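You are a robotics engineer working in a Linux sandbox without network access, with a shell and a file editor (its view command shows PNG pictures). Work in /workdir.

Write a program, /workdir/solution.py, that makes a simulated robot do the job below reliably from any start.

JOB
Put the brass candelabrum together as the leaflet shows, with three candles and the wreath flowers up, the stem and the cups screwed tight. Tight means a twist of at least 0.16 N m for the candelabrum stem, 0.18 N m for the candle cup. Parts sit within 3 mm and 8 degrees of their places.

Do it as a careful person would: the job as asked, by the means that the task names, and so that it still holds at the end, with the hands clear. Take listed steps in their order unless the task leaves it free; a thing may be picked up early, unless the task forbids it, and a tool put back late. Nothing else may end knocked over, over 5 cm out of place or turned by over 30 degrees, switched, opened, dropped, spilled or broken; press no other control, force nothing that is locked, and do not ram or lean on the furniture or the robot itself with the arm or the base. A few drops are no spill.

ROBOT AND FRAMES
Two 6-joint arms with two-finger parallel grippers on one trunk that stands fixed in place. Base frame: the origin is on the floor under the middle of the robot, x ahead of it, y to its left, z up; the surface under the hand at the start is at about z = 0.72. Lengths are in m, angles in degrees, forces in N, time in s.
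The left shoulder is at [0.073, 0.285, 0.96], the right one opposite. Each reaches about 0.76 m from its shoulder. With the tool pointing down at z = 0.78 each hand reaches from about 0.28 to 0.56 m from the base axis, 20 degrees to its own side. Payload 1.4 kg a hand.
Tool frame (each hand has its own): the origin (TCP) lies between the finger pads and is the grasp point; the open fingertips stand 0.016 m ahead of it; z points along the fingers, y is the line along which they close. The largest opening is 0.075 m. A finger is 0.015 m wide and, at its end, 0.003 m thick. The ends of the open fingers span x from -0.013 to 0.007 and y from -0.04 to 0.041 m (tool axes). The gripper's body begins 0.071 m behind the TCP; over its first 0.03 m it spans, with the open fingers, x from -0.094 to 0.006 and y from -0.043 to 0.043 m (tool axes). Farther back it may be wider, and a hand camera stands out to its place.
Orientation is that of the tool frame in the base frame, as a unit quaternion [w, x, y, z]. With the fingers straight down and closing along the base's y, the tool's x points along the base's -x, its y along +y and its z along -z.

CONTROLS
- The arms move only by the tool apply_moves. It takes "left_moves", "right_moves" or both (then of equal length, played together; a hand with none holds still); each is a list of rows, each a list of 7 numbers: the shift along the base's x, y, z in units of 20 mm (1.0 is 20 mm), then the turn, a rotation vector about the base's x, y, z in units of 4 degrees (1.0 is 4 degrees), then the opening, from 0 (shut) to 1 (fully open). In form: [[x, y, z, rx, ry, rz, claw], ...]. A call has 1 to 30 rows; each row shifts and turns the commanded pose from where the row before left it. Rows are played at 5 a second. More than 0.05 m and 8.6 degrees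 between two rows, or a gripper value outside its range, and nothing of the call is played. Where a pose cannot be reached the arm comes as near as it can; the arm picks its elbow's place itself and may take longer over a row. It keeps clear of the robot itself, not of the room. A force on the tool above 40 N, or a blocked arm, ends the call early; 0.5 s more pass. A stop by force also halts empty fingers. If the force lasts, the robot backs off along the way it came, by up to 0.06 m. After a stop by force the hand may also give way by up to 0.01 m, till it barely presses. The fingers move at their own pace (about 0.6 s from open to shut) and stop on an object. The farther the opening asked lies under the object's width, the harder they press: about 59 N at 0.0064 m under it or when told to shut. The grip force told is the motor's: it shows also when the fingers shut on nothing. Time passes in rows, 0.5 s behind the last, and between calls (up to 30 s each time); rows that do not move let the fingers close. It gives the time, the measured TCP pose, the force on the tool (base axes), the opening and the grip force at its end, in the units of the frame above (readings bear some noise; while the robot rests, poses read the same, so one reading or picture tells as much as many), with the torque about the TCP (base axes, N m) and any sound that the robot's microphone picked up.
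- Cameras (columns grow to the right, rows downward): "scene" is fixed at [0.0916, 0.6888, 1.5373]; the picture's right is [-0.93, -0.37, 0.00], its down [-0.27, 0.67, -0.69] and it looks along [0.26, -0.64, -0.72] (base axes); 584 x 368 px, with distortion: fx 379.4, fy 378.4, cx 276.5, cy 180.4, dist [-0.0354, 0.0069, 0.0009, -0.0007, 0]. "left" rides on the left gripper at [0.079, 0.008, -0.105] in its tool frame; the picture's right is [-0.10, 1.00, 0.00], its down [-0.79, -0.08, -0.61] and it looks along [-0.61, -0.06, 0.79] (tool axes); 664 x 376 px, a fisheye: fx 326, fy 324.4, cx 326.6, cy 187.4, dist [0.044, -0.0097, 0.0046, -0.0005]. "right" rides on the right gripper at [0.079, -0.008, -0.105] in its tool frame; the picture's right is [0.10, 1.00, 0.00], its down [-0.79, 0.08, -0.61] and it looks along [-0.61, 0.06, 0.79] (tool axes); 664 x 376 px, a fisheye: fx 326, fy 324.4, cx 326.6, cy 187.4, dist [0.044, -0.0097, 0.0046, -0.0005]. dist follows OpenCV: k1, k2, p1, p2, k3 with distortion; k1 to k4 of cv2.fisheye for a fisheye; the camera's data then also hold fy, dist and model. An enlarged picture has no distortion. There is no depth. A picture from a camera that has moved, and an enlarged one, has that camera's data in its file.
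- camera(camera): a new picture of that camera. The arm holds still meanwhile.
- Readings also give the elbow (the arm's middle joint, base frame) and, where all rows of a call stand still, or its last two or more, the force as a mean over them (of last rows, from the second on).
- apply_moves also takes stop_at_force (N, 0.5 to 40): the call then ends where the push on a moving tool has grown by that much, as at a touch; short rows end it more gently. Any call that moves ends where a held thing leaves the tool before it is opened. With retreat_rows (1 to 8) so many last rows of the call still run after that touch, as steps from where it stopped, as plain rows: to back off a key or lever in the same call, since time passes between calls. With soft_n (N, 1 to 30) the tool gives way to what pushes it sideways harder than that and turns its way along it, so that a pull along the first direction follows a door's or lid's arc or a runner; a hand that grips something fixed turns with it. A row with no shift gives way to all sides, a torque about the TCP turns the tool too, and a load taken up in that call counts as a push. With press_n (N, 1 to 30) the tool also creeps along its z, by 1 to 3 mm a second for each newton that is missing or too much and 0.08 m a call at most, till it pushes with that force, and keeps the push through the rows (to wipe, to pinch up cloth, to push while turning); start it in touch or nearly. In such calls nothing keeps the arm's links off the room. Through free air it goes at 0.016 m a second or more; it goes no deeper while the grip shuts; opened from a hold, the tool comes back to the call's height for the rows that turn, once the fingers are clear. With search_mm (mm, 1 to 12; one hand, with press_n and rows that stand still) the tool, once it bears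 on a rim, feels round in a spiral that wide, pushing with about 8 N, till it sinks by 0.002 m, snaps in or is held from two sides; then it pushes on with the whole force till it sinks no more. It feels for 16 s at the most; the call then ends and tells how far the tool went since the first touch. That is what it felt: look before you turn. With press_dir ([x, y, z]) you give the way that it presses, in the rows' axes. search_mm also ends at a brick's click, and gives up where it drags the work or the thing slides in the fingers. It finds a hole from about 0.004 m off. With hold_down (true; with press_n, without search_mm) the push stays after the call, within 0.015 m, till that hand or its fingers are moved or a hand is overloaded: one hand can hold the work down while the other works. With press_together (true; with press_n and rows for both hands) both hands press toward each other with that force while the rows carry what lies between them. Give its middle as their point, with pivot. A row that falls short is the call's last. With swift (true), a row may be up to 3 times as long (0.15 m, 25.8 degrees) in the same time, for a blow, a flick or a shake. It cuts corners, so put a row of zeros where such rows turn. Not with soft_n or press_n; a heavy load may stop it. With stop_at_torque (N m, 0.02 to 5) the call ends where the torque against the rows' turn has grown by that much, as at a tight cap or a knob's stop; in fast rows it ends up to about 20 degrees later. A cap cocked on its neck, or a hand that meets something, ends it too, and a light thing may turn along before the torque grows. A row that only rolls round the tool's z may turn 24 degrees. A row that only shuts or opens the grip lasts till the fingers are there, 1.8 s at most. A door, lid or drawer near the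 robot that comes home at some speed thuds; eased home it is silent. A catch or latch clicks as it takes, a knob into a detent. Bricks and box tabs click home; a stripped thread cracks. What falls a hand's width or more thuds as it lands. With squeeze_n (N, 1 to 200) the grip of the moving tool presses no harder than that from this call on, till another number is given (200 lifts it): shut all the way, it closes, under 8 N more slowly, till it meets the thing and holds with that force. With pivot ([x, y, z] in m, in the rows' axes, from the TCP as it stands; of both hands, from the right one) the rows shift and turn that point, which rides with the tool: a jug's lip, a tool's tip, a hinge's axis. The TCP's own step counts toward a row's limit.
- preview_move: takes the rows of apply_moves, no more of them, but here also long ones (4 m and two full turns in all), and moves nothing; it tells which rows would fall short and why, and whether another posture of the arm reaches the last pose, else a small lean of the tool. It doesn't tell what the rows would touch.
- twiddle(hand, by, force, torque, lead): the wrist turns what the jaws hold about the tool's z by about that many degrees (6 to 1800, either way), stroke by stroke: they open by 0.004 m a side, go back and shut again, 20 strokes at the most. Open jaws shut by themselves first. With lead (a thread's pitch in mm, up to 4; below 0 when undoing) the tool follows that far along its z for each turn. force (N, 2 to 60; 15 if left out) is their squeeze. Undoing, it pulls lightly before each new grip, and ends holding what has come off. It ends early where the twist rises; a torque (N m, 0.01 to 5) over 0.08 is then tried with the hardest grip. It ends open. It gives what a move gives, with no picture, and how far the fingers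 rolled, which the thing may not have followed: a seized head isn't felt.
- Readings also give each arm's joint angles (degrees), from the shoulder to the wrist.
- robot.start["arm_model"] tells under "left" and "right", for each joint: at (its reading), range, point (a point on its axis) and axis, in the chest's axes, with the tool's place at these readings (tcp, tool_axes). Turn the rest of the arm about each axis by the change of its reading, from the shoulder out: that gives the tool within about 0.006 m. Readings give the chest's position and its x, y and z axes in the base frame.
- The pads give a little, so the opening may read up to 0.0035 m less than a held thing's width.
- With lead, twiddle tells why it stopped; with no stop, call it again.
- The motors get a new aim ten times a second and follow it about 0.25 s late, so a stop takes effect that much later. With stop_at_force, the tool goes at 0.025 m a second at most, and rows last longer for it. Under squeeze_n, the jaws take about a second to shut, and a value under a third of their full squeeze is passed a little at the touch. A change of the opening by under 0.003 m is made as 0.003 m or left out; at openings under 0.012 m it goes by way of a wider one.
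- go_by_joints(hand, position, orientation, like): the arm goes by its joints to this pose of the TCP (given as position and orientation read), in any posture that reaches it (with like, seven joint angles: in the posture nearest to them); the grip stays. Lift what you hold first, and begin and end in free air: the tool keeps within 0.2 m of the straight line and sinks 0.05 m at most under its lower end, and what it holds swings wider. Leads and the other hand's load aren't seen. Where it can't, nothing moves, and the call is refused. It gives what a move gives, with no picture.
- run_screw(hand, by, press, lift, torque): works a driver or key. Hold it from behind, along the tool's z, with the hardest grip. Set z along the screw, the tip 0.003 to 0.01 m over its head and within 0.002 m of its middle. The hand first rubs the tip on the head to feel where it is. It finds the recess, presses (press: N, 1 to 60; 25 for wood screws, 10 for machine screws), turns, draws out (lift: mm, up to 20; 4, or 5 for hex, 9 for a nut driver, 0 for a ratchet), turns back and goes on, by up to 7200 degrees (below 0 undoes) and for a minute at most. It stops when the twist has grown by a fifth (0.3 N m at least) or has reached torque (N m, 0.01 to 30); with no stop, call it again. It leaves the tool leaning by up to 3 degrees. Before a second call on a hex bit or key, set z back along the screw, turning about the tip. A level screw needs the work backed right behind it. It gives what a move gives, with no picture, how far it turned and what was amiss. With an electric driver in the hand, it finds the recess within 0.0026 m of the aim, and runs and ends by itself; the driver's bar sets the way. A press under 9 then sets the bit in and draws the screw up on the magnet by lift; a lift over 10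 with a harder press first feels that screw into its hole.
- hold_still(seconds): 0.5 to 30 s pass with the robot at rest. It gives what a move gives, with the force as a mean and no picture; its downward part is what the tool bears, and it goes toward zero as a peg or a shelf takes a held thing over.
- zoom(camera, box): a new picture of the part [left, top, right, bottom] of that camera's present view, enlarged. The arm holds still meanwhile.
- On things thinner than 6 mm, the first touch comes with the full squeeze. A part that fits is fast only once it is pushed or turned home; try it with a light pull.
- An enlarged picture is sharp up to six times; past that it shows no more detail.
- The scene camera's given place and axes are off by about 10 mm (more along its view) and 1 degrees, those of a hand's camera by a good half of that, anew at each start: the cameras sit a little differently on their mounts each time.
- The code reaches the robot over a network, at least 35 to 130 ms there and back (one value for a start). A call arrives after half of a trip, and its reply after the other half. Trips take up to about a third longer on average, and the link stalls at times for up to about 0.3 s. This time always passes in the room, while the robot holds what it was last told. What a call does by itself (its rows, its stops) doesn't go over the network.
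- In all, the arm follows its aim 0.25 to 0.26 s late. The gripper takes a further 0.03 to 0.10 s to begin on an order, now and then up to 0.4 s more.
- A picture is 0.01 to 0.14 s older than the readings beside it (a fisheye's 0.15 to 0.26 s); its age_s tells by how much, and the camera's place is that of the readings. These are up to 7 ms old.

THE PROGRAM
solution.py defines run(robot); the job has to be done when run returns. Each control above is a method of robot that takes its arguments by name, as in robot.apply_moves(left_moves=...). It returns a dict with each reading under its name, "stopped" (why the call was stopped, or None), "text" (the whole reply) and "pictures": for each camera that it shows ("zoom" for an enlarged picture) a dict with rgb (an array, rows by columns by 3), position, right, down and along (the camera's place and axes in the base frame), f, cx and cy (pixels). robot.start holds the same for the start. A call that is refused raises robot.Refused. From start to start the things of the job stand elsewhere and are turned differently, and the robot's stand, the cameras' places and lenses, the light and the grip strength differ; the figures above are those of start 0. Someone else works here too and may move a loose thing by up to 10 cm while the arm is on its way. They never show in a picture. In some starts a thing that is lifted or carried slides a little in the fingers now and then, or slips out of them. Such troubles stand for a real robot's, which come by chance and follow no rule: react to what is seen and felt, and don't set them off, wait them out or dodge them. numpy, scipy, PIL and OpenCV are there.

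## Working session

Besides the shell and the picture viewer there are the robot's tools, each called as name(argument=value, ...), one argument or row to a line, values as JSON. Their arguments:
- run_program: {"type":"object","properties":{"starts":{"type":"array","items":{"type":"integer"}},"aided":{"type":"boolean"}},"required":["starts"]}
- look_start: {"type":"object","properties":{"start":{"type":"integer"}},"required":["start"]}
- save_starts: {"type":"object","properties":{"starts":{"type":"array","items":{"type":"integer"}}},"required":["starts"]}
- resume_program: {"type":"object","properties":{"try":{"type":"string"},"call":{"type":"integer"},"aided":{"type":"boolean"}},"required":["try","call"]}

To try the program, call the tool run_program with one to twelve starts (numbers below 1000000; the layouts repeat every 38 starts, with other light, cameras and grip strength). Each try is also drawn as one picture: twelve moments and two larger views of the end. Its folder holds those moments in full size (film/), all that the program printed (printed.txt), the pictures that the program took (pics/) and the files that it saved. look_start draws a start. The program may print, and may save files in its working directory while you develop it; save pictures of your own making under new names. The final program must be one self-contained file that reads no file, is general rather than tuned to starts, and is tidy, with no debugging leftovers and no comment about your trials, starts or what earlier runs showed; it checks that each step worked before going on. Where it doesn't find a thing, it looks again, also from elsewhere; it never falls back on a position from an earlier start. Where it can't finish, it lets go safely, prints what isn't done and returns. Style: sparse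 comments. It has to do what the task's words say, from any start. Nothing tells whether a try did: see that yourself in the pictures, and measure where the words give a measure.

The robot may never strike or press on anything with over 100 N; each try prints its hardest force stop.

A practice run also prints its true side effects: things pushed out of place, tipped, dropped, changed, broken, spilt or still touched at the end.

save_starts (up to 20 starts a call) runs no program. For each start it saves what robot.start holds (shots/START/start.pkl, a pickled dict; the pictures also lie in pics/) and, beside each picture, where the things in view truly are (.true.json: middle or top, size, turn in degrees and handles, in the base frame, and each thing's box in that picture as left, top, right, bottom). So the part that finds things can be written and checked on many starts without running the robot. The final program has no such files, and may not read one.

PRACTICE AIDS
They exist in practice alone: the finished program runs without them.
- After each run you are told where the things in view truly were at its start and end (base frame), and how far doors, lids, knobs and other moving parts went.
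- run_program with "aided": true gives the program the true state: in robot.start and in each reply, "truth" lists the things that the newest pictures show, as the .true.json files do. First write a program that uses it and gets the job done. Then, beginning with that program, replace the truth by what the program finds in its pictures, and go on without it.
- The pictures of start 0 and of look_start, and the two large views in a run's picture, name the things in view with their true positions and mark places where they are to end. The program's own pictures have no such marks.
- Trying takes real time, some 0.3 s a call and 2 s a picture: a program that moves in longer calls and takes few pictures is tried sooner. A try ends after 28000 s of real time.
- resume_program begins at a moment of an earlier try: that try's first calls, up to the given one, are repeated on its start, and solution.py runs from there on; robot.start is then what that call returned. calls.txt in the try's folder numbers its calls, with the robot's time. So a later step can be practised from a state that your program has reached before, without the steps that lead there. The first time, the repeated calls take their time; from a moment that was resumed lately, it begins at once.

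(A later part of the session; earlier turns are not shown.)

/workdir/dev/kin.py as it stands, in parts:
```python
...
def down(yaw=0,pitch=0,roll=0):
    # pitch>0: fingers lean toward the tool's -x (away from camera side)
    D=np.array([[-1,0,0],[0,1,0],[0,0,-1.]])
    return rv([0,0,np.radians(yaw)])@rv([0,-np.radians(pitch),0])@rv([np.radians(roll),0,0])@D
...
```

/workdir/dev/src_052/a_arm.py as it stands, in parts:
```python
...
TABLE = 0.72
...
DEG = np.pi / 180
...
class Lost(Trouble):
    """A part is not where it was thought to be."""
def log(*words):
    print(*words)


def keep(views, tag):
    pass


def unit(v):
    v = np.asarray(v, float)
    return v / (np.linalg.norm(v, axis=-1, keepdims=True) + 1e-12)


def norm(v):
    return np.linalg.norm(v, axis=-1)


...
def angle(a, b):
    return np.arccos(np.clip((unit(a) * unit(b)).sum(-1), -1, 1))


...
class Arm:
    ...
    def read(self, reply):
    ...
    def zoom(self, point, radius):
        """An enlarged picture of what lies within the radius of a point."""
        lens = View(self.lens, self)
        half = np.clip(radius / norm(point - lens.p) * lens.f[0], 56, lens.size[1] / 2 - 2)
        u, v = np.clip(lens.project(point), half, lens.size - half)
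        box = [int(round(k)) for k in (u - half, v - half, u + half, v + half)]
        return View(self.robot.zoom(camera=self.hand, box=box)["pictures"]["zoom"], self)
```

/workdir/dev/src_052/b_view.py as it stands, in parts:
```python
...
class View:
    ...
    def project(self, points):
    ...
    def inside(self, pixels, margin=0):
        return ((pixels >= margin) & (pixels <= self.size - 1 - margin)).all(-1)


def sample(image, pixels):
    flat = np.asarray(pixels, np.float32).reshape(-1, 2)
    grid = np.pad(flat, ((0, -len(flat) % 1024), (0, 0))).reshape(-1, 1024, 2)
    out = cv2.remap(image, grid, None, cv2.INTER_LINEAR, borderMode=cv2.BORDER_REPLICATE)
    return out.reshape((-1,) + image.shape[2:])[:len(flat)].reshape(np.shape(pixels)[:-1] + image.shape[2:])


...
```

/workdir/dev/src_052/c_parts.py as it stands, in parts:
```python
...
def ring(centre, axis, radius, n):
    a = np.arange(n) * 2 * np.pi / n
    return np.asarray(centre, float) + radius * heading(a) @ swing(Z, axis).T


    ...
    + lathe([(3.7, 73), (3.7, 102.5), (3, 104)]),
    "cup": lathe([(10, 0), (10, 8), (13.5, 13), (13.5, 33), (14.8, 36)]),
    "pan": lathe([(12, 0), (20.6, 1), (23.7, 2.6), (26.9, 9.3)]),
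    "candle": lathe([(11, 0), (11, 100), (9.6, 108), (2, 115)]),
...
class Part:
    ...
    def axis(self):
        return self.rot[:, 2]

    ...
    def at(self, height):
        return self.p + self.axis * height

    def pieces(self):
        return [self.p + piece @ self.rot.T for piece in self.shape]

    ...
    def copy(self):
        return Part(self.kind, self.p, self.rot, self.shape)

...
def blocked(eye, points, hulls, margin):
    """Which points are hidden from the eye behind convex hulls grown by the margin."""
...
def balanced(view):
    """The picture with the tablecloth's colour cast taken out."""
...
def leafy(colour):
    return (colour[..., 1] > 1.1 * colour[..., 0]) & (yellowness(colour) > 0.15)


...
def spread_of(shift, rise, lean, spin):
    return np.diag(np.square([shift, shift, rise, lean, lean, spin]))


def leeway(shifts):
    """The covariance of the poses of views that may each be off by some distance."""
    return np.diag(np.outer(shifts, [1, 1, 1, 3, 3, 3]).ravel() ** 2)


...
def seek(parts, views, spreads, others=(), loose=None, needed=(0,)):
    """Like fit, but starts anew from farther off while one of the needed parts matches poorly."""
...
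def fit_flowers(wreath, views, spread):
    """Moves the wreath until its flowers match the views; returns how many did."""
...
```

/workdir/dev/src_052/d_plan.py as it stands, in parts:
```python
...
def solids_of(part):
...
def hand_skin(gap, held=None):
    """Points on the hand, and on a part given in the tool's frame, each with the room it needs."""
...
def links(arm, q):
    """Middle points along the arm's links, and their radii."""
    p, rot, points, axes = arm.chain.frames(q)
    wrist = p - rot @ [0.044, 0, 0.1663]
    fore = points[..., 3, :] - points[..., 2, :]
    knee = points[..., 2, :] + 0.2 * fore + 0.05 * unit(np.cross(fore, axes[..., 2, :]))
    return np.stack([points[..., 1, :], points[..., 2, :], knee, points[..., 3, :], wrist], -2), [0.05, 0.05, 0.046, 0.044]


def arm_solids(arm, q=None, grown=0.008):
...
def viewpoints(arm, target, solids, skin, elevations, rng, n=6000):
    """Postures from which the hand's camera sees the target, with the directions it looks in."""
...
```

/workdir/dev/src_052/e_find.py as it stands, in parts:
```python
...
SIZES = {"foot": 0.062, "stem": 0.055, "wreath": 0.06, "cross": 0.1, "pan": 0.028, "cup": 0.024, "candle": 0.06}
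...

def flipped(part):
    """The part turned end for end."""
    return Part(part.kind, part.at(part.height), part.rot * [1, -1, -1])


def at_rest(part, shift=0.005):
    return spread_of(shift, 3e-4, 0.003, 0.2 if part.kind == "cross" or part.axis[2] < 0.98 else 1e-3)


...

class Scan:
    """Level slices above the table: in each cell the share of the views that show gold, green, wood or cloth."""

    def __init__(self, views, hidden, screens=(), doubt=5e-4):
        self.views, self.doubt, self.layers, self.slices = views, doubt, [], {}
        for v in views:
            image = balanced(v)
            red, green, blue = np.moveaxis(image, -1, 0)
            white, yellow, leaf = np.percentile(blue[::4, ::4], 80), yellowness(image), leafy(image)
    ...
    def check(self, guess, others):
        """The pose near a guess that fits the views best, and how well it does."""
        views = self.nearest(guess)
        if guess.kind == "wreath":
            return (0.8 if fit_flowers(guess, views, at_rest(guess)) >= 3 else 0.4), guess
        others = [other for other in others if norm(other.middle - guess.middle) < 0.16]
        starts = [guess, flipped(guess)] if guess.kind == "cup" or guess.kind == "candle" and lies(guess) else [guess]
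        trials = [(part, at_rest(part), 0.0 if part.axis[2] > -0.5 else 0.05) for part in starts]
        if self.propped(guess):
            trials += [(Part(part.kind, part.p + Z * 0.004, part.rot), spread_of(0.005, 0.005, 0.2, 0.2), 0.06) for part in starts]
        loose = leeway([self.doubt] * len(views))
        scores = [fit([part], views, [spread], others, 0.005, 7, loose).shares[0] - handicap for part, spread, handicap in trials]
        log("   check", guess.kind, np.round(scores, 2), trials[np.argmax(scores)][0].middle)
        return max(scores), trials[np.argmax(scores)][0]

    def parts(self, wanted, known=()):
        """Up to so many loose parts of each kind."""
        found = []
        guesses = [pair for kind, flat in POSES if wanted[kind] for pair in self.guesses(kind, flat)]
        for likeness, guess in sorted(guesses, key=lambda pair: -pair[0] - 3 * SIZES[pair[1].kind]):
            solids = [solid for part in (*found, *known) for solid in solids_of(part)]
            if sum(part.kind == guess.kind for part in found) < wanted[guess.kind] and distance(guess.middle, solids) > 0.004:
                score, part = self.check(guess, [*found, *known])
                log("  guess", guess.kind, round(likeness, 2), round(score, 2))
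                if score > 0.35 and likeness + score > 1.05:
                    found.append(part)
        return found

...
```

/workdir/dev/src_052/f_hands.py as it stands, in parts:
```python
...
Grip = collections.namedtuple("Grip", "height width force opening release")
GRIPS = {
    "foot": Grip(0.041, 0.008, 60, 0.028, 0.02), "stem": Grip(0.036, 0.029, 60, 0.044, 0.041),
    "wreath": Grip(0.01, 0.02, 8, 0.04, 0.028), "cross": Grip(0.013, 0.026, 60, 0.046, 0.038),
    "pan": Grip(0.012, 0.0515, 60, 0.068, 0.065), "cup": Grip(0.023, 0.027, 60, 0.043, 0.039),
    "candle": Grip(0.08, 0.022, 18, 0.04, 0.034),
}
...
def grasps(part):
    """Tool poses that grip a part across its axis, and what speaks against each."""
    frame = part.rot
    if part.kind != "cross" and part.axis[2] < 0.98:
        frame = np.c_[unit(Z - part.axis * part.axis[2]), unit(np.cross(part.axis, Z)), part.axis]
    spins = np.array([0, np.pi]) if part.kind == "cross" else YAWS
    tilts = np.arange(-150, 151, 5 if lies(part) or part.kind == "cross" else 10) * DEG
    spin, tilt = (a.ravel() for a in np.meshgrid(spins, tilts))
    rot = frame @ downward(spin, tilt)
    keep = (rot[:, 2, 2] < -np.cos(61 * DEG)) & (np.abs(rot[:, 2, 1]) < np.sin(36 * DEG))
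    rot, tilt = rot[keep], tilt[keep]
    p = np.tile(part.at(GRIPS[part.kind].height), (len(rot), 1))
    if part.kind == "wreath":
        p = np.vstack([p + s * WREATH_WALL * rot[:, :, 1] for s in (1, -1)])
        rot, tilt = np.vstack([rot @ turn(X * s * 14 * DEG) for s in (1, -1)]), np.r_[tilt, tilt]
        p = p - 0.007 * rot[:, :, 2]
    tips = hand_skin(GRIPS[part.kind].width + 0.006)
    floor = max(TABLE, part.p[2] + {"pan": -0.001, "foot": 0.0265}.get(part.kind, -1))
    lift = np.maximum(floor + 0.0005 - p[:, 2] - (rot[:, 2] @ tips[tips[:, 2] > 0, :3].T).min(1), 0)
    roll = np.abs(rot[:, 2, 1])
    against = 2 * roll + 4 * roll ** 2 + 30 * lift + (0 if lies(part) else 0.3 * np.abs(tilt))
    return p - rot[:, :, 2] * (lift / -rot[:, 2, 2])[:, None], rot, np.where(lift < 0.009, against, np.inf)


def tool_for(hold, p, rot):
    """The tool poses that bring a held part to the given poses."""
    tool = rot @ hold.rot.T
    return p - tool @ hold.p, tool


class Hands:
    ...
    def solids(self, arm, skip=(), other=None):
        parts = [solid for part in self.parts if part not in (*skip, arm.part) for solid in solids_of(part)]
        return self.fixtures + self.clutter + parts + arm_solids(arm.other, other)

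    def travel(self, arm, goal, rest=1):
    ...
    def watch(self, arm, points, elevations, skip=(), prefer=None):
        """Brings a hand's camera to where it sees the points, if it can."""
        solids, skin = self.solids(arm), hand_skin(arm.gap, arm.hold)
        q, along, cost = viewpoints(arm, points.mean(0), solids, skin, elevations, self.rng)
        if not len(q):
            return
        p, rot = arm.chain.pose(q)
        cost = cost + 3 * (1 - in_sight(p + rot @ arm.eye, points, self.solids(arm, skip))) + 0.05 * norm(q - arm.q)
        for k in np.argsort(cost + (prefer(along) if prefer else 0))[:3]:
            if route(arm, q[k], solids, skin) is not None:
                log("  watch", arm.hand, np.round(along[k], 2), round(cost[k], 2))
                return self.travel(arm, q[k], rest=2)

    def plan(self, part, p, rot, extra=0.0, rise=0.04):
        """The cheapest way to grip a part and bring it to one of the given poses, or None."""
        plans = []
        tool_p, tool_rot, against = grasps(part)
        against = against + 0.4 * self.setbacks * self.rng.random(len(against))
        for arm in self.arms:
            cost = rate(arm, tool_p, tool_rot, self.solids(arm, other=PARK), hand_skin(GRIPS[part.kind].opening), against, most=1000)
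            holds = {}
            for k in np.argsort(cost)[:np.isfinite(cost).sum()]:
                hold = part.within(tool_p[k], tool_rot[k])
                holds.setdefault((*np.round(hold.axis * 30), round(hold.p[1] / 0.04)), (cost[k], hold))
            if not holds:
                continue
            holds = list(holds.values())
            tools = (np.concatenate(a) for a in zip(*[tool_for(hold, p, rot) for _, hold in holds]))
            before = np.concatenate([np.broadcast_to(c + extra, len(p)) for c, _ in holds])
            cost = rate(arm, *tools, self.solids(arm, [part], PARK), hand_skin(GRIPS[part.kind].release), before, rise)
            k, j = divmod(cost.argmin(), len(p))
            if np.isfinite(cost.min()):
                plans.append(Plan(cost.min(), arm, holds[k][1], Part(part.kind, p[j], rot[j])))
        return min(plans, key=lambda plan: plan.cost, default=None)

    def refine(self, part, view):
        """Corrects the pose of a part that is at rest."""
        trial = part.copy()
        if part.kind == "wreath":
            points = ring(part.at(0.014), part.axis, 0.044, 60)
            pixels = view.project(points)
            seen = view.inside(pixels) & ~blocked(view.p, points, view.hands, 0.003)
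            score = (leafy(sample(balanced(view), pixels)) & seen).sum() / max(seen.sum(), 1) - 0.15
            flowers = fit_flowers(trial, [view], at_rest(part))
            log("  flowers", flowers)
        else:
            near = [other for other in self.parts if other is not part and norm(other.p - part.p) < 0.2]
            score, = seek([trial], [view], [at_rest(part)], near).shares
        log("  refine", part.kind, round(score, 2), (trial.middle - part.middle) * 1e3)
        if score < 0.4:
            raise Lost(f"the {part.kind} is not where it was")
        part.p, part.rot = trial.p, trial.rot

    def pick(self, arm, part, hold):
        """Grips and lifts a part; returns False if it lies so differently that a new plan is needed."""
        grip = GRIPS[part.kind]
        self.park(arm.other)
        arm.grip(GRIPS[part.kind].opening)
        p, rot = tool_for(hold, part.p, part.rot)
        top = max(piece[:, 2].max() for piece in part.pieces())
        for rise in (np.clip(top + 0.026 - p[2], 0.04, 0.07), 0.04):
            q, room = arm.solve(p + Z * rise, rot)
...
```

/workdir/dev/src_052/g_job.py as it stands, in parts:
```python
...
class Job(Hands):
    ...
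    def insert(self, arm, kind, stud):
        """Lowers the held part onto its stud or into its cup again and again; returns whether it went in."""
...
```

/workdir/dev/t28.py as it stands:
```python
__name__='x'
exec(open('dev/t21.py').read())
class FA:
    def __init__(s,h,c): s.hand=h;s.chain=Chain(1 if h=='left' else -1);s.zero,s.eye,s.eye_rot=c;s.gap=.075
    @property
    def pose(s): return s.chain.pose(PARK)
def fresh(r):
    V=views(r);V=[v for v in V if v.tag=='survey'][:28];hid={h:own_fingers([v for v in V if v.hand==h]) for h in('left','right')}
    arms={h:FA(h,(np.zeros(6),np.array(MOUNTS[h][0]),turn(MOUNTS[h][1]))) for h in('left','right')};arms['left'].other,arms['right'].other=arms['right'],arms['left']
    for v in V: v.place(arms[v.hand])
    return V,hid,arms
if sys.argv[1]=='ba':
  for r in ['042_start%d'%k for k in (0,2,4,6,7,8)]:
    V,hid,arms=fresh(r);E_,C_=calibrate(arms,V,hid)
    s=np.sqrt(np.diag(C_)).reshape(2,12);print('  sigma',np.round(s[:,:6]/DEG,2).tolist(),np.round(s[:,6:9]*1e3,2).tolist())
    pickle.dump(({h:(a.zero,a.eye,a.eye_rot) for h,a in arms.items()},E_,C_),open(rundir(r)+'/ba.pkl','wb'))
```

```bash
cd /workdir && cat dev/dry.py dev/lib.py dev/t33.py; ls runs; df -h . | tail -1
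```

```text
import sys;ARGS=sys.argv[1:]
exec(open('/workdir/dev/lib.py').read());exec(open('/workdir/dev/ykit.py').read())
import time,traceback;sys.path.insert(0,'/workdir/dev');import lay
LINES=[]
def log(*w): LINES.append(' '.join(map(str,w)))
class Refused(Exception): pass
class FR:
    Refused=Refused
    def __init__(s,n): s.start=pickle.load(open(f'/workdir/shots/{n}/start.pkl','rb'))
ST=collections.Counter()
def follow(s,path,rest=0,free=True,push=(0,0,0),**o):
    path=np.atleast_2d(path);ST['rows']+=len(path)+rest+3;ST['calls']+=1
    if np.minimum(path-LOW,HIGH-path).min()<-2*DEG: log('LIMIT',np.round(path[-1]/DEG))
    stop=None
    if 'stop_at_torque' in o:
        if o['stop_at_torque']>.2 or JOB.turned[JOB.key]>950*DEG: path=path[:1];stop='torque'
    s.motor=path[-1].copy();s.slack=np.zeros(6)
    if s.part: s.part.place(s.hold,*s.pose)
    return stop
def grip(s,opening,force=None):
    s.opening=float(np.clip(opening,0,OPENING));ST['rows']+=6;ST['calls']+=1
    s.gap=s.opening or JOB.width
Arm.follow=follow;Arm.grip=grip;Arm.wait=lambda s,rows=2:ST.update(rows=rows+3,calls=1);Arm.zoom=lambda *a:None
class Dry(Job):
    def explore(s):
        T=lay.truth(s.n);s.parts,_=from_truth(T)
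        for a in s.arms: a.follow(PARK)
        names={t['name']:t for t in T};s.foot=next(p for p in s.parts if p.kind=='foot')
        for p in s.parts:
            if p.axis[2]<.5: p.p[2]=TABLE+.0145
            if p.kind=='cross': s.fixtures+=[box([*p.p[:2],.726],[.07,.04,.006],p.rot),drum(p.at(-.06),p.at(.016),.012)]
        for k,h in(('candle block',.026),('drip pan board',.008)):
            if k in names:
                t=names[k];s.fixtures.append(box([*t['centre'][:2],TABLE+h/2],[t['size'][0]/2,t['size'][1]/2,h/2],turn(Z*t['yaw']*DEG)))
                if h<.01: s.fixtures+=[box(np.array(t['centre'])+k*.085*heading(np.array(t['yaw']*DEG)),[.006,.006,.013]) for k in(-1,0,1)]
            else: log('no',k)
        if 'drip pan board' in names:
            b=names['drip pan board'];bc=np.array(b['centre']);bx=heading(np.array(b['yaw']*DEG))
            for t in T:
                if t['name']=='drip pan' and t['tilt']>2:
                    p=min(s.parts,key=lambda p:norm(p.middle-t['centre']));d=np.array(t['centre'])-bc;d[2]=0;near=bx*np.clip(d@bx,-.085,.085);out=unit(d-near)
                    p.rot=turn(np.cross(Z,out)*t['tilt']*DEG);p.p=np.array(t['centre'])-p.axis*.0055
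        places=np.array([p.middle for p in s.parts])
        sh=np.round((names['drip pan board']['centre'][0]-.31)/.05)*.05 if 'drip pan board' in names else np.ceil((places[:,0].max()-.545)/.05)*.05
        s.edge=.167+max(sh,0);s.wall=s.edge+.385
        s.fixtures+=surroundings([s.edge]*2,s.parts)+[box((s.edge+.405+.075,.3,.85),(.007,.25,.165),turn(Y*30*DEG))]
        log('have',collections.Counter(p.kind for p in s.parts),s.edge,s.wall)
        for k,n in COUNTS.items():
            m=n-sum(p.kind==k for p in s.parts)
            for st in [st for st in STEPS if st[0]==k][::-1][:m]: s.done.add(st)
    def look_again(s):
        if s.setbacks>1: s.setbacks=9;raise Trouble('x')
    def refine(s,part,view): s.width=GRIPS[part.kind].width
    def measure(s,arm,part,stud,views=None,doubt=1):
        if not arm.part: part.p=s.place_of(*s.key);part.rot=swing(part.axis,Z)@part.rot
        return np.eye(3)*1e-8
    def screw(s,kind,stud): s.width=KNOBS[kind][1];return Job.screw(s,kind,stud)
    def install(s,*key):
        s.key=key;t=time.time()
        try: return Job.install(s,*key)
        finally: log('   time',round(time.time()-t,1))
def plan_pic(job,title=''):
    im=np.full(GRID.shape[:2]+(3,),255,np.uint8)
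    for h,col in((.003,(200,200,255)),(.02,(120,120,255)),(.08,(255,0,0))):
        m=distance(GRID+Z*h,job.fixtures+job.clutter)<0;im[m&~ndimage.binary_erosion(m)]=col
    for p in job.parts:
        m=footprint(p.pieces());im[m&~ndimage.binary_erosion(m)]=(0,0,0) if p in job.mounted.values() else (0,160,0)
        if p.kind=='cup' and lies(p): im[footprint(p.pieces()[-1:])]=(255,0,255)
    im[int((job.edge-.11)/CELL)]=0
    for a in job.arms: im[np.abs(norm((GRID-a.chain.points[0])[...,:2])-.48)<.001]=(200,200,200)
    im=np.ascontiguousarray(im[:290,20:-50][::-1,::-1]);cv2.putText(im,title,(5,20),0,.6,(0,0,0));return im
for n in map(int,ARGS[1:] if __name__=='__main__' else []):
    LINES.clear();ST.clear();JOB=Dry(FR(n));JOB.n=n;t=time.time();err=''
    try: JOB.explore();JOB.work(Refused);JOB.finish(Refused)
    except Trouble as e: err='STOP '+str(e)
    except Exception: err=traceback.format_exc()
    os.makedirs('/tmp/dry',exist_ok=True);cv2.imwrite(f'/tmp/dry/{n}.png',plan_pic(JOB,f'{n} {JOB.key}'));open(f'/tmp/dry/{n}.txt','w').write('\n'.join(LINES)+'\n')
    if ARGS[0]=='v': print('\n'.join(l for l in LINES if not any(k in l for k in('stroke','peck','down','gap','tighten','sits','wreath '))))
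    print(n,'done',len(JOB.done),round(time.time()-t),'s',dict(ST),'moved' if any(l.startswith('pick foot') for l in LINES) else '',np.round(JOB.foot.p[:2],2),'restage',[l.split()[1] for l in LINES if l.startswith('restage')],'room',[l.split()[1]+('X' if 'None' in l else '') for l in LINES if l.startswith('room')],'watch',sum('watch' in l for l in LINES),sorted({l[11:] for l in LINES if l[:2] in('!!','LI')}),err if 'Trace' in err else '',flush=True)
import glob,pickle,sys,os
for _f in sorted(glob.glob('/workdir/src/*.py')): exec(compile(open(_f).read(),_f,'exec'),globals())
np.set_printoptions(precision=4,suppress=True,linewidth=150)
def rundir(r): return f'/workdir/runs/{r}' if 'start' in r else sorted(glob.glob(f'/workdir/runs/{r}*'))[-1]
def views(r,name='views',only=None):
    out=[]
    for fn in sorted(glob.glob(rundir(r)+f'/{name}*.pkl')):
        f=open(fn,'rb')
        while True:
            try: d=pickle.load(f)
            except EOFError: break
            if only and not only(d): continue
            v=View.__new__(View)
            if d['rgb'].ndim<3: d['rgb']=cv2.imdecode(d['rgb'],1)
            v.__dict__.update(d);out.append(v)
            if hasattr(v,'hands') and v.hands[0].shape[1]==3: v.hands=[ConvexHull(k).equations for k in v.hands]
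    return out
def poly(im,uv,col=(255,0,255),k=1):
    cv2.polylines(im,[np.round(((uv+.5)*k-.5)*16).astype(np.int32)],False,col,1,cv2.LINE_AA,4)
def dots(im,uv,col=(255,0,255),k=1):
    for u in np.reshape(uv,(-1,2)):
        u=np.round((u+.5)*k-.5).astype(int)
        if 0<=u[0]<im.shape[1] and 0<=u[1]<im.shape[0]: im[u[1],u[0]]=col
def show(ims,cols=2,w=None,out='/workdir/pics/s.png'):
    ims=[np.dstack([i]*3) if i.ndim==2 else i for i in ims]
    W=w or max(i.shape[1] for i in ims)
    ims=[cv2.resize(i,(W,int(i.shape[0]*W/i.shape[1])),interpolation=cv2.INTER_AREA if W<i.shape[1] else cv2.INTER_CUBIC) for i in ims]
    rows=[]
    for k in range(0,len(ims),cols):
        r=ims[k:k+cols];H=max(i.shape[0] for i in r)
        r=np.hstack([np.pad(i,((0,H-i.shape[0]),(0,0),(0,0))) for i in r]);rows.append(np.pad(r,((0,0),(0,W*cols-r.shape[1]),(0,0))))
    cv2.imwrite(out,np.vstack(rows)[...,::-1])
def rect(v,o,u,w,ur,wr,s,grid=5,gamma=1):
    """plane o+a*u+b*w, ranges in mm, s px/mm"""
    a,b=np.meshgrid(np.arange(ur[0],ur[1],1/s),np.arange(wr[1],wr[0],-1/s))
    im=sample(v.rgb,v.project(np.array(o)+MM*(a[...,None]*np.array(u)+b[...,None]*np.array(w))))
    im=(255*(im/255.)**gamma).astype(np.uint8);g=im.copy()
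    for k in range(-400,400,grid):
        x=int(round((k-ur[0])*s));y=int(round((wr[1]-k)*s))
        cv2.line(g,(x,0),(x,im.shape[0]),(0,255,255));cv2.line(g,(0,y),(im.shape[1],y),(0,255,255))
    im=cv2.addWeighted(im,.72,g,.28,0)
    for k in range(-400,400,2*grid):
        cv2.putText(im,str(k),(int((k-ur[0])*s)-6,10),0,.35,(255,0,255));cv2.putText(im,str(k),(0,int((wr[1]-k)*s)+4),0,.35,(255,0,255))
    return im
def overlay(v,parts,k=1,fitted=True):
    im=cv2.resize(v.rgb,None,fx=k,fy=k,interpolation=cv2.INTER_CUBIC) if k!=1 else v.rgb.copy()
    p,r=v.p,v.rot
    if fitted and hasattr(v,'fitted'): v.p,v.rot=v.fitted
    for part in parts:
        P,uv,nn,_=outline(v,part.pieces(),pitch=3/k);b=blocked(v.p,P,v.hands,.0012)
        dots(im,uv[~b],(255,0,255),k);dots(im,uv[b],(0,255,255),k)
    v.p,v.rot=p,r
    return im
def rehand(V):
    for v in V:
        if not hasattr(v,'hands'): v.hands=hand_pieces(v.tcp,v.tool,v.gap,True)
    return V
import sys;ARGS=sys.argv[1:];sys.argv=['','']
exec(open('dev/t28.py').read())
_n=__name__;__name__='lib';exec('def report'+open('dev/t32.py').read().split('def report')[1])
def draw_solids(solids,parts,im=None):
    im=np.full(GRID.shape[:2]+(3,),255,np.uint8) if im is None else im
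    for h,col in((.003,(200,200,255)),(.02,(120,120,255)),(.04,(255,160,0)),(.08,(255,0,0))):
        m=distance(GRID+Z*h,solids)<0;e=m&~ndimage.binary_erosion(m);im[e]=col
    m=footprint([k for p in parts for k in p.pieces()]);im[m&~ndimage.binary_erosion(m)]=(0,255,0)
    return cv2.resize(im[::-1,::-1],None,fx=1.5,fy=1.5,interpolation=cv2.INTER_NEAREST)
def ortho(V,h=0.004):
    tot=[]
    for v in V:
        P=GRID+Z*h;uv=v.project(P);ok=v.inside(uv,3)&(norm(P-v.p)<.6)&~sample(HID[v.hand].astype(np.uint8),uv).astype(bool)
        tot.append(np.where(ok[...,None],sample(v.rgb,uv),np.nan).astype(np.float32))
    import warnings;warnings.simplefilter('ignore')
    return np.nan_to_num(np.nanmedian(tot,0)).astype(np.uint8)
log=lambda *a:None
ims=[]
for r in ARGS or ['042_start%d'%k for k in (0,2,4,6,7,8)]:
    V,HID,arms=fresh(r);cal,E_,C_=pickle.load(open(rundir(r)+'/ba.pkl','rb'))
    for h,a in arms.items(): a.zero,a.eye,a.eye_rot=cal[h]
    for v in V: v.place(arms[v.hand])
    t=time.time();sc=Scan(V,HID,doubt=.002);P=[p for p in sc.parts(COUNTS) if p.kind not in('wreath','pan') and not sc.propped(p)]
    print(r,len(P));recalibrate(arms,V,P,E_,C_)
    job=Job.__new__(Job);job.arms=[];job.parts=[];job.fixtures=[];job.mounted={};job.foot=job.edge=None
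    job.take_in(Scan(V,HID));print('  ',round(time.time()-t),'s',job.edge,job.wall,len(job.fixtures),len(job.clutter));s=int(r.split('start')[1]);report(job.parts,s)
    print('   ',[(t['name'],t['centre']) for t in lay.truth(s%38) if 'board' in t['name'] or 'leaf' in t['name']])
    ims.append(draw_solids(job.fixtures+job.clutter,job.parts,ortho(V)))
show(ims,2)
002_start1
004_start1
005_start1
006_start1
006_start5
007_start1
007_start5
008_start5
009_start1
010_start1
011_start1
012_start1
013_start1
014_start1
015_start1
016_start1
017_start1
018_start1
019_start1
020_start1
021_start1
022_start1
023_start1
024_start1
025_start1
026_start1
027_start1
028_start1
029_start1
030_start1
031_start1
032_start1
033_start1
034_start1
034_start2
034_start3
035_start1
036_start1
037_start1
038_start1
039_start1
040_start1
041_start1
042_start0
042_start2
042_start4
042_start6
042_start7
042_start8
043_start1
044_start1
045_start1
046_start1
047_start1
048_start1
049_start1
050_start0
050_start1
050_start10
050_start11
050_start2
050_start3
050_start4
050_start5
050_start6
050_start7
050_start8
050_start9
051_start3
052_start10
052_start2
052_start3
052_start6
052_start7
052_start8
053_start8
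054_start8
055_start8
056_start0
/dev/vda        252G  3.7G   78G   5% /
```

```bash
cd /workdir && cat > /tmp/ed1.py <<'EOF'
import sys;sys.path.insert(0,'dev');from ed import *
sub('c_parts','[(10, 0), (10, 8), (13.5, 13), (13.5, 33), (14.8, 36)]','[(10, 0), (10, 8), (13.2, 13), (13.2, 33), (14.6, 36)]')
sub('c_parts','[(12, 0), (20.6, 1), (23.7, 2.6), (26.9, 9.3)]','[(11, 0), (20.4, 2.7), (24.1, 4.6), (26.8, 10.5)]')
sub('d_plan','[0.05, 0.05, 0.046, 0.044]','[0.05, 0.07, 0.085, 0.085]')
EOF
python3 /tmp/ed1.py; grep -h "refine" runs/052*/log.txt | awk '{print $3,$4}' | sort | awk '{a[$1]=a[$1]" "$2} END{for(k in a)print k,a[k]}'; cat dev/devkit.py; ls runs/052_start8 runs/052_start8/pics | head -30
```

```text
pan  0.33 0.43 0.54 0.6 0.61 0.67 0.69 0.86 0.97 0.97 0.98 0.98 1.0 1.0 1.0 1.0 1.0 1.0 1.0 1.0 1.0 1.0 1.0 1.0 1.0 1.0
cross  0.63 0.82 0.83 0.84 0.84 0.85
wreath  0.57 0.74 0.76 0.77 0.78 0.79 0.85
foot  0.93 0.94 0.94 0.96 1.0 1.0 1.0 1.0
candle  0.8 0.81 0.81 0.82 0.82 0.82 0.82 0.84 0.85 0.98 0.98 0.99
cup  0.32 0.47 0.83 0.84 0.84 0.9 0.91 0.92 0.92 0.92 0.94 0.95 0.95 0.96 0.97 0.97 0.98 1.0 1.0 1.0 1.0 1.0 1.0 1.0 1.0
stem  0.75 0.76 0.77 0.84 0.85 0.87
import sys, pickle, os
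np.set_printoptions(precision=4, suppress=True, linewidth=150)
LOGF = open("log.txt", "w", buffering=1)
VIEWF = [open("views00.pkl", "wb")]
def log(*w): print(*w, file=LOGF)
def keep(views, tag=""):
    for v in views:
        d = {k: x for k, x in v.__dict__.items() if not k.startswith('_')}; d['tag'] = tag; d['call'] = ROBOT.n
        d['rgb'] = cv2.imencode('.png', v.rgb)[1]
        if VIEWF[-1].tell() > 3e7: VIEWF.append(open(f"views{len(VIEWF):02d}.pkl", "wb"))
        pickle.dump(d, VIEWF[-1]); VIEWF[-1].flush()
def save_cal(arms, name):
    pickle.dump({h: (a.zero, a.eye, a.eye_rot) for h, a in arms.items()}, open(f"/workdir/dev/cal_{name}.pkl", "wb"))
def load_cal(arms, name):
    for h, c in pickle.load(open(f"/workdir/dev/cal_{name}.pkl", "rb")).items():
        arms[h].zero, arms[h].eye, arms[h].eye_rot = c
def truth(robot, name=None):
    return [t for t in robot.camera(camera="scene")["truth"] if name is None or name in t["name"]]
runs/052_start8:
calls.txt
film
film.png
hidden.pkl
log.txt
pics
printed.txt
solution.py
states.pkl
truth.pkl
views00.pkl
views01.pkl
views02.pkl
views03.pkl
wall.pkl

runs/052_start8/pics:
000_left.json
000_left.png
000_right.json
000_right.png
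000_scene.json
000_scene.png
005_left.json
005_left.png
008_left.json
008_left.png
010_left.json
010_left.png
```

```bash
cd /workdir && grep -h " guess " runs/052*/log.txt runs/050*/log.txt | awk '{printf "%s %.2f/%.2f\n",$3,$4+$5,$5}' | sort | awk '{n[$1]++; if(n[$1]<=28 || ($2+0<1.4 && $2+0>0.95)) a[$1]=a[$1]" "$2} END{for(k in a)print k,n[k],a[k]}'; grep -h "pick\|gap" runs/052*/log.txt | awk '/pick/{k=$3} /gap/{a[k]=a[k]" "$3*1000} END{for(k in a)print k,a[k]}'; grep -h "screw" runs/052*/log.txt | head -40 | awk '{printf "%s %s %s %d | ",$3,$4,$5,$6-$7}'
```

```text
pan 220  0.37/0.09 0.37/0.11 0.40/0.11 0.41/0.14 0.42/0.16 0.43/0.16 0.47/0.17 0.48/0.16 0.49/0.12 0.49/0.15 0.50/0.17 0.50/0.23 0.55/0.23 0.58/0.27 0.58/0.29 0.60/0.34 0.64/0.33 0.66/0.38 0.75/0.41 0.79/0.49 1.11/0.50 1.15/0.54 1.26/0.60 1.27/0.58 1.28/0.72 1.33/0.76 1.35/0.51 1.37/0.75 1.37/0.80 1.38/0.65 1.38/0.66 1.39/0.70 1.39/0.77
cross 44  1.19/0.62 1.19/0.62 1.20/0.58 1.20/0.59 1.20/0.59 1.20/0.61 1.21/0.59 1.21/0.61 1.21/0.63 1.23/0.61 1.23/0.63 1.24/0.62 1.24/0.63 1.24/0.66 1.24/0.66 1.25/0.64 1.25/0.64 1.25/0.65 1.25/0.67 1.25/0.67 1.25/0.68 1.26/0.64 1.26/0.65 1.27/0.64 1.27/0.65 1.27/0.67 1.27/0.68 1.28/0.67 1.28/0.68 1.29/0.72 1.32/0.74 1.33/0.70 1.34/0.70 1.34/0.70 1.34/0.73 1.34/0.73 1.35/0.72 1.35/0.75 1.36/0.75 1.37/0.73 1.37/0.78 1.38/0.78
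wreath 44  1.27/0.80 1.29/0.80 1.35/0.80 1.35/0.80 1.39/0.80 1.40/0.80 1.45/0.80 1.46/0.80 1.46/0.80 1.46/0.80 1.46/0.80 1.47/0.80 1.47/0.80 1.47/0.80 1.47/0.80 1.47/0.80 1.48/0.80 1.48/0.80 1.49/0.80 1.49/0.80 1.49/0.80 1.49/0.80 1.50/0.80 1.50/0.80 1.50/0.80 1.51/0.80 1.51/0.80 1.52/0.80
foot 36  1.58/0.89 1.59/0.81 1.61/0.81 1.61/0.91 1.74/0.94 1.74/0.95 1.74/0.95 1.75/0.93 1.76/0.96 1.80/0.91 1.80/0.92 1.80/0.93 1.81/0.91 1.81/0.93 1.81/0.93 1.81/0.94 1.82/0.95 1.82/0.95 1.83/0.93 1.83/0.93 1.83/0.96 1.84/0.93 1.84/0.94 1.85/0.92 1.85/0.94 1.86/0.93 1.86/0.93 1.86/0.94
candle 416  0.54/0.13 0.55/0.13 0.56/0.13 0.60/0.13 0.60/0.17 0.61/0.13 0.63/0.13 0.64/0.18 0.65/0.11 0.65/0.18 0.65/0.18 0.66/0.18 0.66/0.19 0.66/0.24 0.67/0.18 0.70/0.22 0.70/0.25 0.71/0.22 0.71/0.30 0.72/0.28 0.73/0.24 0.73/0.25 0.73/0.26 0.73/0.30 0.74/0.23 0.74/0.26 0.74/0.29 0.75/0.28 0.96/0.44 0.96/0.45 0.96/0.45 0.96/0.47 0.97/0.41 0.97/0.48 0.97/0.50 0.98/0.44 0.98/0.45 0.98/0.49 0.98/0.49 0.98/0.49 0.98/0.50 0.98/0.50 0.99/0.50 0.99/0.54 1.00/0.33 1.00/0.46 1.00/0.47 1.00/0.49 1.00/0.51 1.01/0.48 1.03/0.46 1.04/0.44 1.05/0.51 1.06/0.53 1.14/0.71 1.15/0.42 1.15/0.75 1.17/0.73 1.17/0.73 1.18/0.73 1.18/0.73 1.18/0.73 1.18/0.74 1.18/0.74 1.18/0.75 1.19/0.75 1.19/0.76 1.19/0.78 1.19/0.78 1.20/0.75 1.20/0.75 1.21/0.76 1.21/0.76 1.21/0.78 1.22/0.75 1.22/0.77 1.22/0.77 1.22/0.78 1.22/0.78 1.22/0.79 1.22/0.79 1.22/0.80 1.22/0.81 1.23/0.75 1.23/0.76 1.23/0.76 1.23/0.76 1.23/0.77 1.23/0.77 1.23/0.79 1.23/0.79 1.23/0.80 1.23/0.80 1.23/0.80 1.24/0.75 1.24/0.75 1.24/0.76 1.24/0.76 1.24/0.77 1.24/0.77 1.24/0.77 1.24/0.77 1.24/0.78 1.24/0.79 1.24/0.79 1.24/0.79 1.24/0.79 1.24/0.80 1.24/0.80 1.24/0.80 1.24/0.81 1.25/0.76 1.25/0.77 1.25/0.77 1.25/0.77 1.25/0.78 1.25/0.78 1.25/0.79 1.25/0.80 1.25/0.80 1.25/0.80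 1.25/0.80 1.25/0.81 1.25/0.81 1.25/0.81 1.26/0.77 1.26/0.78 1.26/0.79 1.26/0.79 1.26/0.79 1.26/0.79 1.26/0.80 1.26/0.80 1.26/0.81 1.26/0.81 1.26/0.81 1.27/0.76 1.27/0.77 1.27/0.78 1.27/0.79 1.27/0.79 1.27/0.80 1.27/0.80 1.27/0.80 1.27/0.80 1.27/0.80 1.27/0.81 1.27/0.81 1.27/0.82 1.27/0.82 1.27/0.82 1.27/0.82 1.27/0.83 1.27/0.83 1.27/0.83 1.28/0.77 1.28/0.78 1.28/0.78 1.28/0.79 1.28/0.79 1.28/0.79 1.28/0.79 1.28/0.80 1.28/0.80 1.28/0.80 1.28/0.80 1.28/0.80 1.28/0.80 1.28/0.81 1.28/0.81 1.28/0.81 1.28/0.81 1.28/0.81 1.28/0.82 1.28/0.82 1.29/0.78 1.29/0.78 1.29/0.79 1.29/0.79 1.29/0.80 1.29/0.80 1.29/0.81 1.29/0.81 1.29/0.81 1.29/0.81 1.29/0.81 1.29/0.81 1.29/0.81 1.29/0.82 1.29/0.82 1.29/0.82 1.29/0.83 1.29/0.83 1.29/0.83 1.29/0.85 1.30/0.80 1.30/0.80 1.30/0.80 1.30/0.80 1.30/0.80 1.30/0.80 1.30/0.80 1.30/0.81 1.30/0.81 1.30/0.81 1.30/0.81 1.30/0.82 1.30/0.82 1.30/0.82 1.30/0.82 1.30/0.82 1.30/0.83 1.30/0.83 1.30/0.83 1.30/0.84 1.31/0.78 1.31/0.78 1.31/0.80 1.31/0.80 1.31/0.80 1.31/0.81 1.31/0.81 1.31/0.81 1.31/0.81 1.31/0.82 1.31/0.82 1.31/0.82 1.31/0.83 1.31/0.83 1.31/0.83 1.31/0.83 1.31/0.83 1.31/0.83 1.31/0.83 1.31/0.84 1.31/0.84 1.31/0.84 1.31/0.84 1.32/0.79 1.32/0.80 1.32/0.82 1.32/0.82 1.32/0.82 1.32/0.82 1.32/0.82 1.32/0.83 1.32/0.83 1.32/0.84 1.32/0.84 1.32/0.84 1.32/0.84 1.32/0.84 1.32/0.85 1.32/0.85 1.32/0.85 1.32/0.86 1.33/0.81 1.33/0.82 1.33/0.82 1.33/0.82 1.33/0.82 1.33/0.82 1.33/0.83 1.33/0.83 1.33/0.83 1.33/0.83 1.33/0.84 1.33/0.84 1.33/0.84 1.33/0.84 1.33/0.84 1.33/0.84 1.33/0.84 1.33/0.85 1.33/0.85 1.34/0.80 1.34/0.80 1.34/0.82 1.34/0.83 1.34/0.84 1.35/0.79 1.35/0.81 1.35/0.82 1.35/0.83 1.35/0.83 1.35/0.83 1.35/0.83 1.35/0.84 1.35/0.84 1.35/0.85 1.36/0.80 1.36/0.82 1.36/0.82 1.36/0.82 1.36/0.83 1.36/0.84 1.36/0.84 1.36/0.85 1.36/0.85 1.36/0.86 1.37/0.83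 1.37/0.84 1.37/0.85 1.38/0.85 1.38/0.85 1.38/0.86 1.38/0.86 1.38/0.86 1.39/0.80 1.39/0.87 1.39/0.87
cup 311  0.41/0.14 0.42/0.16 0.43/0.17 0.44/0.14 0.44/0.18 0.45/0.19 0.45/0.19 0.46/0.16 0.48/0.12 0.48/0.13 0.48/0.14 0.48/0.20 0.48/0.20 0.48/0.22 0.48/0.22 0.49/0.15 0.49/0.17 0.49/0.22 0.50/0.17 0.50/0.17 0.50/0.18 0.50/0.22 0.50/0.23 0.51/0.20 0.51/0.22 0.51/0.23 0.52/0.22 0.52/0.26 0.99/0.38 1.02/0.36 1.02/0.66 1.03/0.39 1.04/0.63 1.09/0.42 1.09/0.42 1.10/0.42 1.13/0.46 1.14/0.46 1.14/0.47 1.21/0.56 1.25/0.54 1.31/0.63 1.33/0.66
stem 43  1.49/0.80 1.54/0.84 1.55/0.75 1.57/0.76 1.57/0.77 1.59/0.79 1.59/0.83 1.59/0.83 1.60/0.79 1.60/0.80 1.60/0.80 1.62/0.83 1.63/0.80 1.63/0.80 1.63/0.81 1.63/0.82 1.64/0.84 1.64/0.84 1.64/0.84 1.64/0.85 1.65/0.84 1.66/0.83 1.66/0.83 1.66/0.85 1.66/0.85 1.66/0.86 1.67/0.86 1.67/0.86
pan  52.5 51.4 51.1 52.2 50.4 52.4 52 51.9 50.1 52.4 52.4 52.4 51.5 52 51.9 51.2 50.9 50.5 52.1 50.9 52.4 51.3 52.1 52.4 52
cross  25.5 25.5 25.5 25.5 25.5 25.5
wreath  23.3 23.6 24.4 23.5 24.1 24.3 23.8
foot  7 7 7 6.8
candle  21.1 20.7 20.7 21.1 21.1 20.7 21 21 20.7 21 20.6 21.1
cup  27.8 27.8 27.4 27.4 28.1 28.2 27.8 28.1 28 27.7 28 27.7 28.3 28.1 28.3 23.1 28.1 28.1 28.1 27.7 27.5
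stem  27.8 28.5 27.4 28.1 28.1 27.7
stem 0 left 190 | cup 0 left 190 | cup 1 left 190 | cup -1 left 190 | stem 0 right 190 | cup 0 right 190 | cup 1 right 190 | cup -1 left 190 | stem 0 right 190 | cup 0 left 190 | cup 1 right 190 | cup -1 left 190 | stem 0 left 90 | cup 0 left 45 | cup 1 right 190 | stem 0 left 50 | stem 0 right 190 | cup 0 right 190 | cup 1 right 190 | cup -1 left 190 | 
```

```bash
cd /workdir && cat > /tmp/ed2.py <<'EOF'
import sys;sys.path.insert(0,'dev');from ed import *
# --- finding
sub('e_find','''def flipped(part):''','''def inverted(part):
    return bool(part.axis[2] <= -0.5)


def lowest(part):
    return min(piece[:, 2].min() for piece in part.pieces())


def flipped(part):''')
sub('e_find','0.0 if part.axis[2] > -0.5 else 0.05) for part','0.05 * inverted(part)) for part')
sub('e_find','''    def parts(self, wanted, known=()):
        """Up to so many loose parts of each kind."""''','''    def parts(self, wanted, known=(), posts=()):
        """Up to so many loose parts of each kind; a wooden post, which is yellow too, is none."""''')
sub('e_find','''            solids = [solid for part in (*found, *known) for solid in solids_of(part)]
''','''            solids = [solid for part in (*found, *known) for solid in solids_of(part)] + [*posts] * (guess.kind != "cross")
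''')
# --- handling
sub('f_hands','''    "foot": Grip(0.041, 0.008, 60, 0.028, 0.02), "stem": Grip(0.036, 0.029, 60, 0.044, 0.041),
    "wreath": Grip(0.01, 0.02, 8, 0.04, 0.028), "cross": Grip(0.013, 0.026, 60, 0.046, 0.038),
    "pan": Grip(0.012, 0.0515, 60, 0.068, 0.065), "cup": Grip(0.023, 0.027, 60, 0.043, 0.039),
''','''    "foot": Grip(0.041, 0.008, 60, 0.028, 0.02), "stem": Grip(0.036, 0.029, 60, 0.044, 0.041),
    "wreath": Grip(0.01, 0.02, 8, 0.04, 0.028), "cross": Grip(0.013, 0.026, 60, 0.046, 0.038),
    "pan": Grip(0.012, 0.0515, 22, 0.068, 0.065), "cup": Grip(0.023, 0.028, 22, 0.043, 0.039),
''')
sub('f_hands','''    frame = part.rot
    if part.kind != "cross"''','''    part = flipped(part) if inverted(part) else part
    frame = part.rot
    if part.kind != "cross"''')
sub('f_hands','''        solids, skin = self.solids(arm), hand_skin(arm.gap, arm.hold)
        q, along, cost = viewpoints(arm, points.mean(0), solids, skin, elevations, self.rng)
''','''        solids, skin = self.solids(arm), hand_skin(arm.gap, arm.hold)
        working = [solid._replace(centre=solid.centre + Z * rise) for solid in arm_solids(arm.other) for rise in (-0.04, 0.045)]
        q, along, cost = viewpoints(arm, points.mean(0), solids + working, skin, elevations, self.rng)
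''')
sub('f_hands','''            tools = (np.concatenate(a) for a in zip(*[tool_for(hold, p, rot) for _, hold in holds]))
            before = np.concatenate([np.broadcast_to(c + extra, len(p)) for c, _ in holds])
''','''            tools = [np.concatenate(a) for a in zip(*[tool_for(hold, p, rot) for _, hold in holds])]
            before = np.concatenate([np.broadcast_to(c + extra, len(p)) for c, _ in holds]) + 6 * inverted(part) * np.abs(tools[1][:, 2, 1])
''')
cut('f_hands','    def refine(self, part, view):','    def pick(self','''    def refine(self, arm, part):
        """Corrects the pose of a part that is at rest; a small one that fits ill is looked at from more sides."""
        radius = SIZES[part.kind] + 0.015
        views, trial = [arm.zoom(part.middle, radius)], part.copy()
        near = [other for other in self.parts if other is not part and norm(other.p - part.p) < 0.2]
        if part.kind == "wreath":
            score, trial = fit_wreath(trial, views)
        else:
            score, = seek([trial], views, [at_rest(part)], near).shares
        if part.kind in ("pan", "cup") and 0.2 < score < 0.78:
            for _ in range(2):
                before = unit([part.middle - v.p for v in views])
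                self.watch(arm, ring(part.middle + Z * 0.005, Z, 0.02, 6), (30, 50), [part], lambda along: 2 * (np.maximum(along @ before.T, 0) ** 2).sum(1))
                views.append(arm.zoom(part.middle, radius))
            trials = [trial, flipped(trial)]
            loose, spread = leeway([1e-4, 1e-3, 1e-3]), spread_of(0.005, 0.005, 0.2, 0.2)
            scores = [seek([k], views, [spread], near, loose).shares[0] - 30 * max(TABLE - 0.002 - lowest(k), 0) for k in trials]
            log("  sides", round(score, 2), np.round(scores, 2), [(np.round(k.axis, 2), round(lowest(k), 4)) for k in trials])
            score, trial = max(scores) - 0.1, trials[np.argmax(scores)]
        keep(views, "refine")
        log("  refine", part.kind, round(score, 2), (trial.middle - part.middle) * 1e3)
        if score < 0.4:
            raise Lost(f"the {part.kind} is not where it was")
        part.p, part.rot = trial.p, trial.rot

''')
sub('e_find','''class Scan:''','''def fit_wreath(wreath, views):
    """How well the views show a wreath at rest, and its pose; without flowers it is upside down."""
    flowers = fit_flowers(wreath := flipped(wreath) if inverted(wreath) else wreath, views, at_rest(wreath))
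    points = ring(wreath.at(0.014), wreath.axis, 0.044, 60)
    seen = np.array([v.inside(v.project(points)) & ~blocked(v.p, points, v.hands, 0.003) for v in views])
    green = np.array([leafy(sample(balanced(v), v.project(points))) for v in views])
    log("  flowers", flowers)
    return (green & seen).sum() / max(seen.sum(), 1) - 0.15, wreath if flowers else flipped(wreath)


class Scan:''')
EOF
grep -h "flowers" runs/052*/log.txt runs/050*/log.txt | awk '{printf "%s ",$3}'
```

```text
4 0 3 5 3 4 3 3 4 3 4 0 3 4 0 4 4 4 4 4 
```

```bash
cd /workdir && grep -h -A1 "flowers 0" runs/052*/log.txt runs/050*/log.txt; python3 - <<'EOF'
s=open('/tmp/ed2.py').read()
i=s.index("cut('f_hands','    def refine")
s=s[:i]+r"""
cut('f_hands','    def refine(self, part, view):','    def pick(self','''    def refine(self, arm, part):
        ""\"Corrects the pose of a part that is at rest; one that may have tipped is looked at from more sides.""\"
        radius = SIZES[part.kind] + 0.015
        near = [other for other in self.parts if other is not part and norm(other.p - part.p) < 0.2]
        views = [arm.zoom(part.middle, radius)]
        score, seen = best_pose(part, views, near)
        if part.kind in ("wreath", "pan", "cup") and 0.2 < score < 0.78:
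            points = ring(part.middle + Z * 0.008, Z, radius / 2, 6)
            for _ in range(2):
                before = unit([part.middle - v.p for v in views])
                self.watch(arm, points, (45, 70) if part.kind == "wreath" else (30, 50), [part],
                           lambda along: 2 * (np.maximum(along @ before.T, 0) ** 2).sum(1))
                views.append(arm.zoom(part.middle, radius))
            score, seen = best_pose(seen, views, near)
        keep(views, "refine")
        log("  refine", part.kind, len(views), round(score, 2), (seen.middle - part.middle) * 1e3, np.round(seen.axis, 2))
        if score < (0.4 if len(views) == 1 else 0.5):
            raise Lost(f"the {part.kind} is not where it was")
        part.p, part.rot = seen.p, seen.rot

''')
sub('e_find','''class Scan:''','''def best_pose(part, views, others):
    ""\"How well close-ups show a part at rest, and its pose; it takes several to tell a lean or an overturn.""\"
    if part.kind == "wreath":
        wreath = flipped(part) if inverted(part) else part.copy()
        if fit_flowers(wreath, views, at_rest(wreath)) >= 3:
            return 1.0, wreath
        points = ring(wreath.at(0.014), wreath.axis, 0.044, 60)
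        seen = np.array([v.inside(v.project(points)) & ~blocked(v.p, points, v.hands, 0.003) for v in views])
        green = np.array([leafy(sample(balanced(v), v.project(points))) for v in views])
        return 0.75 * (green & seen).sum() / max(seen.sum(), 1), flipped(wreath)
    trials, spread = ([part.copy()], at_rest(part)) if len(views) == 1 else ([part.copy(), flipped(part)], PROPPED)
    loose = leeway([3e-4, 1e-3, 1e-3][:len(views)])
    scores = [seek([trial], views, [spread], others, loose).shares[0] - 30 * max(TABLE - 0.002 - lowest(trial), 0) for trial in trials]
    log("   poses", np.round(scores, 2), [(np.round(k.axis, 2), round(lowest(k), 4)) for k in trials])
    return max(scores), trials[np.argmax(scores)]


class Scan:''')
sub('e_find','spread_of(0.005, 0.005, 0.2, 0.2), 0.06)','PROPPED, 0.06)')
sub('e_find','''    ("cup", True): (0.0145, (14,), 15), ("cup", False): (0.0, (14, 26), 360),
}
''','''    ("cup", True): (0.0145, (14,), 15), ("cup", False): (0.0, (14, 26), 360),
}
PROPPED = spread_of(0.005, 0.005, 0.2, 0.2)
''')
sub('f_hands','''        self.refine(part, arm.zoom(part.middle, SIZES[part.kind] + 0.015))
        if norm(part.middle - before.middle) > 0.006 or angle(part.axis, before.axis) > 10 * DEG:
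            return False
''','''        self.refine(arm, part)
        if norm(part.middle - before.middle) > 0.006 or angle(part.axis, before.axis) > 10 * DEG:
            return False
        self.travel(arm, q, rest=2)
''')
sub('g_job','self.refine(self.foot, arm.zoom(self.foot.middle, 0.08))','self.refine(arm, self.foot)')
""".replace('""\\"','"""')
open('/tmp/ed2.py','w').write(s)
EOF
python3 /tmp/ed2.py
```

```text
[147]   flowers 0
[147]   refine wreath 0.74 [0. 0. 0.]
--
[164]   flowers 0
[164]   refine wreath 0.76 [0. 0. 0.]
--
[185]   flowers 0
[185]   refine wreath 0.11 [0. 0. 0.]
```

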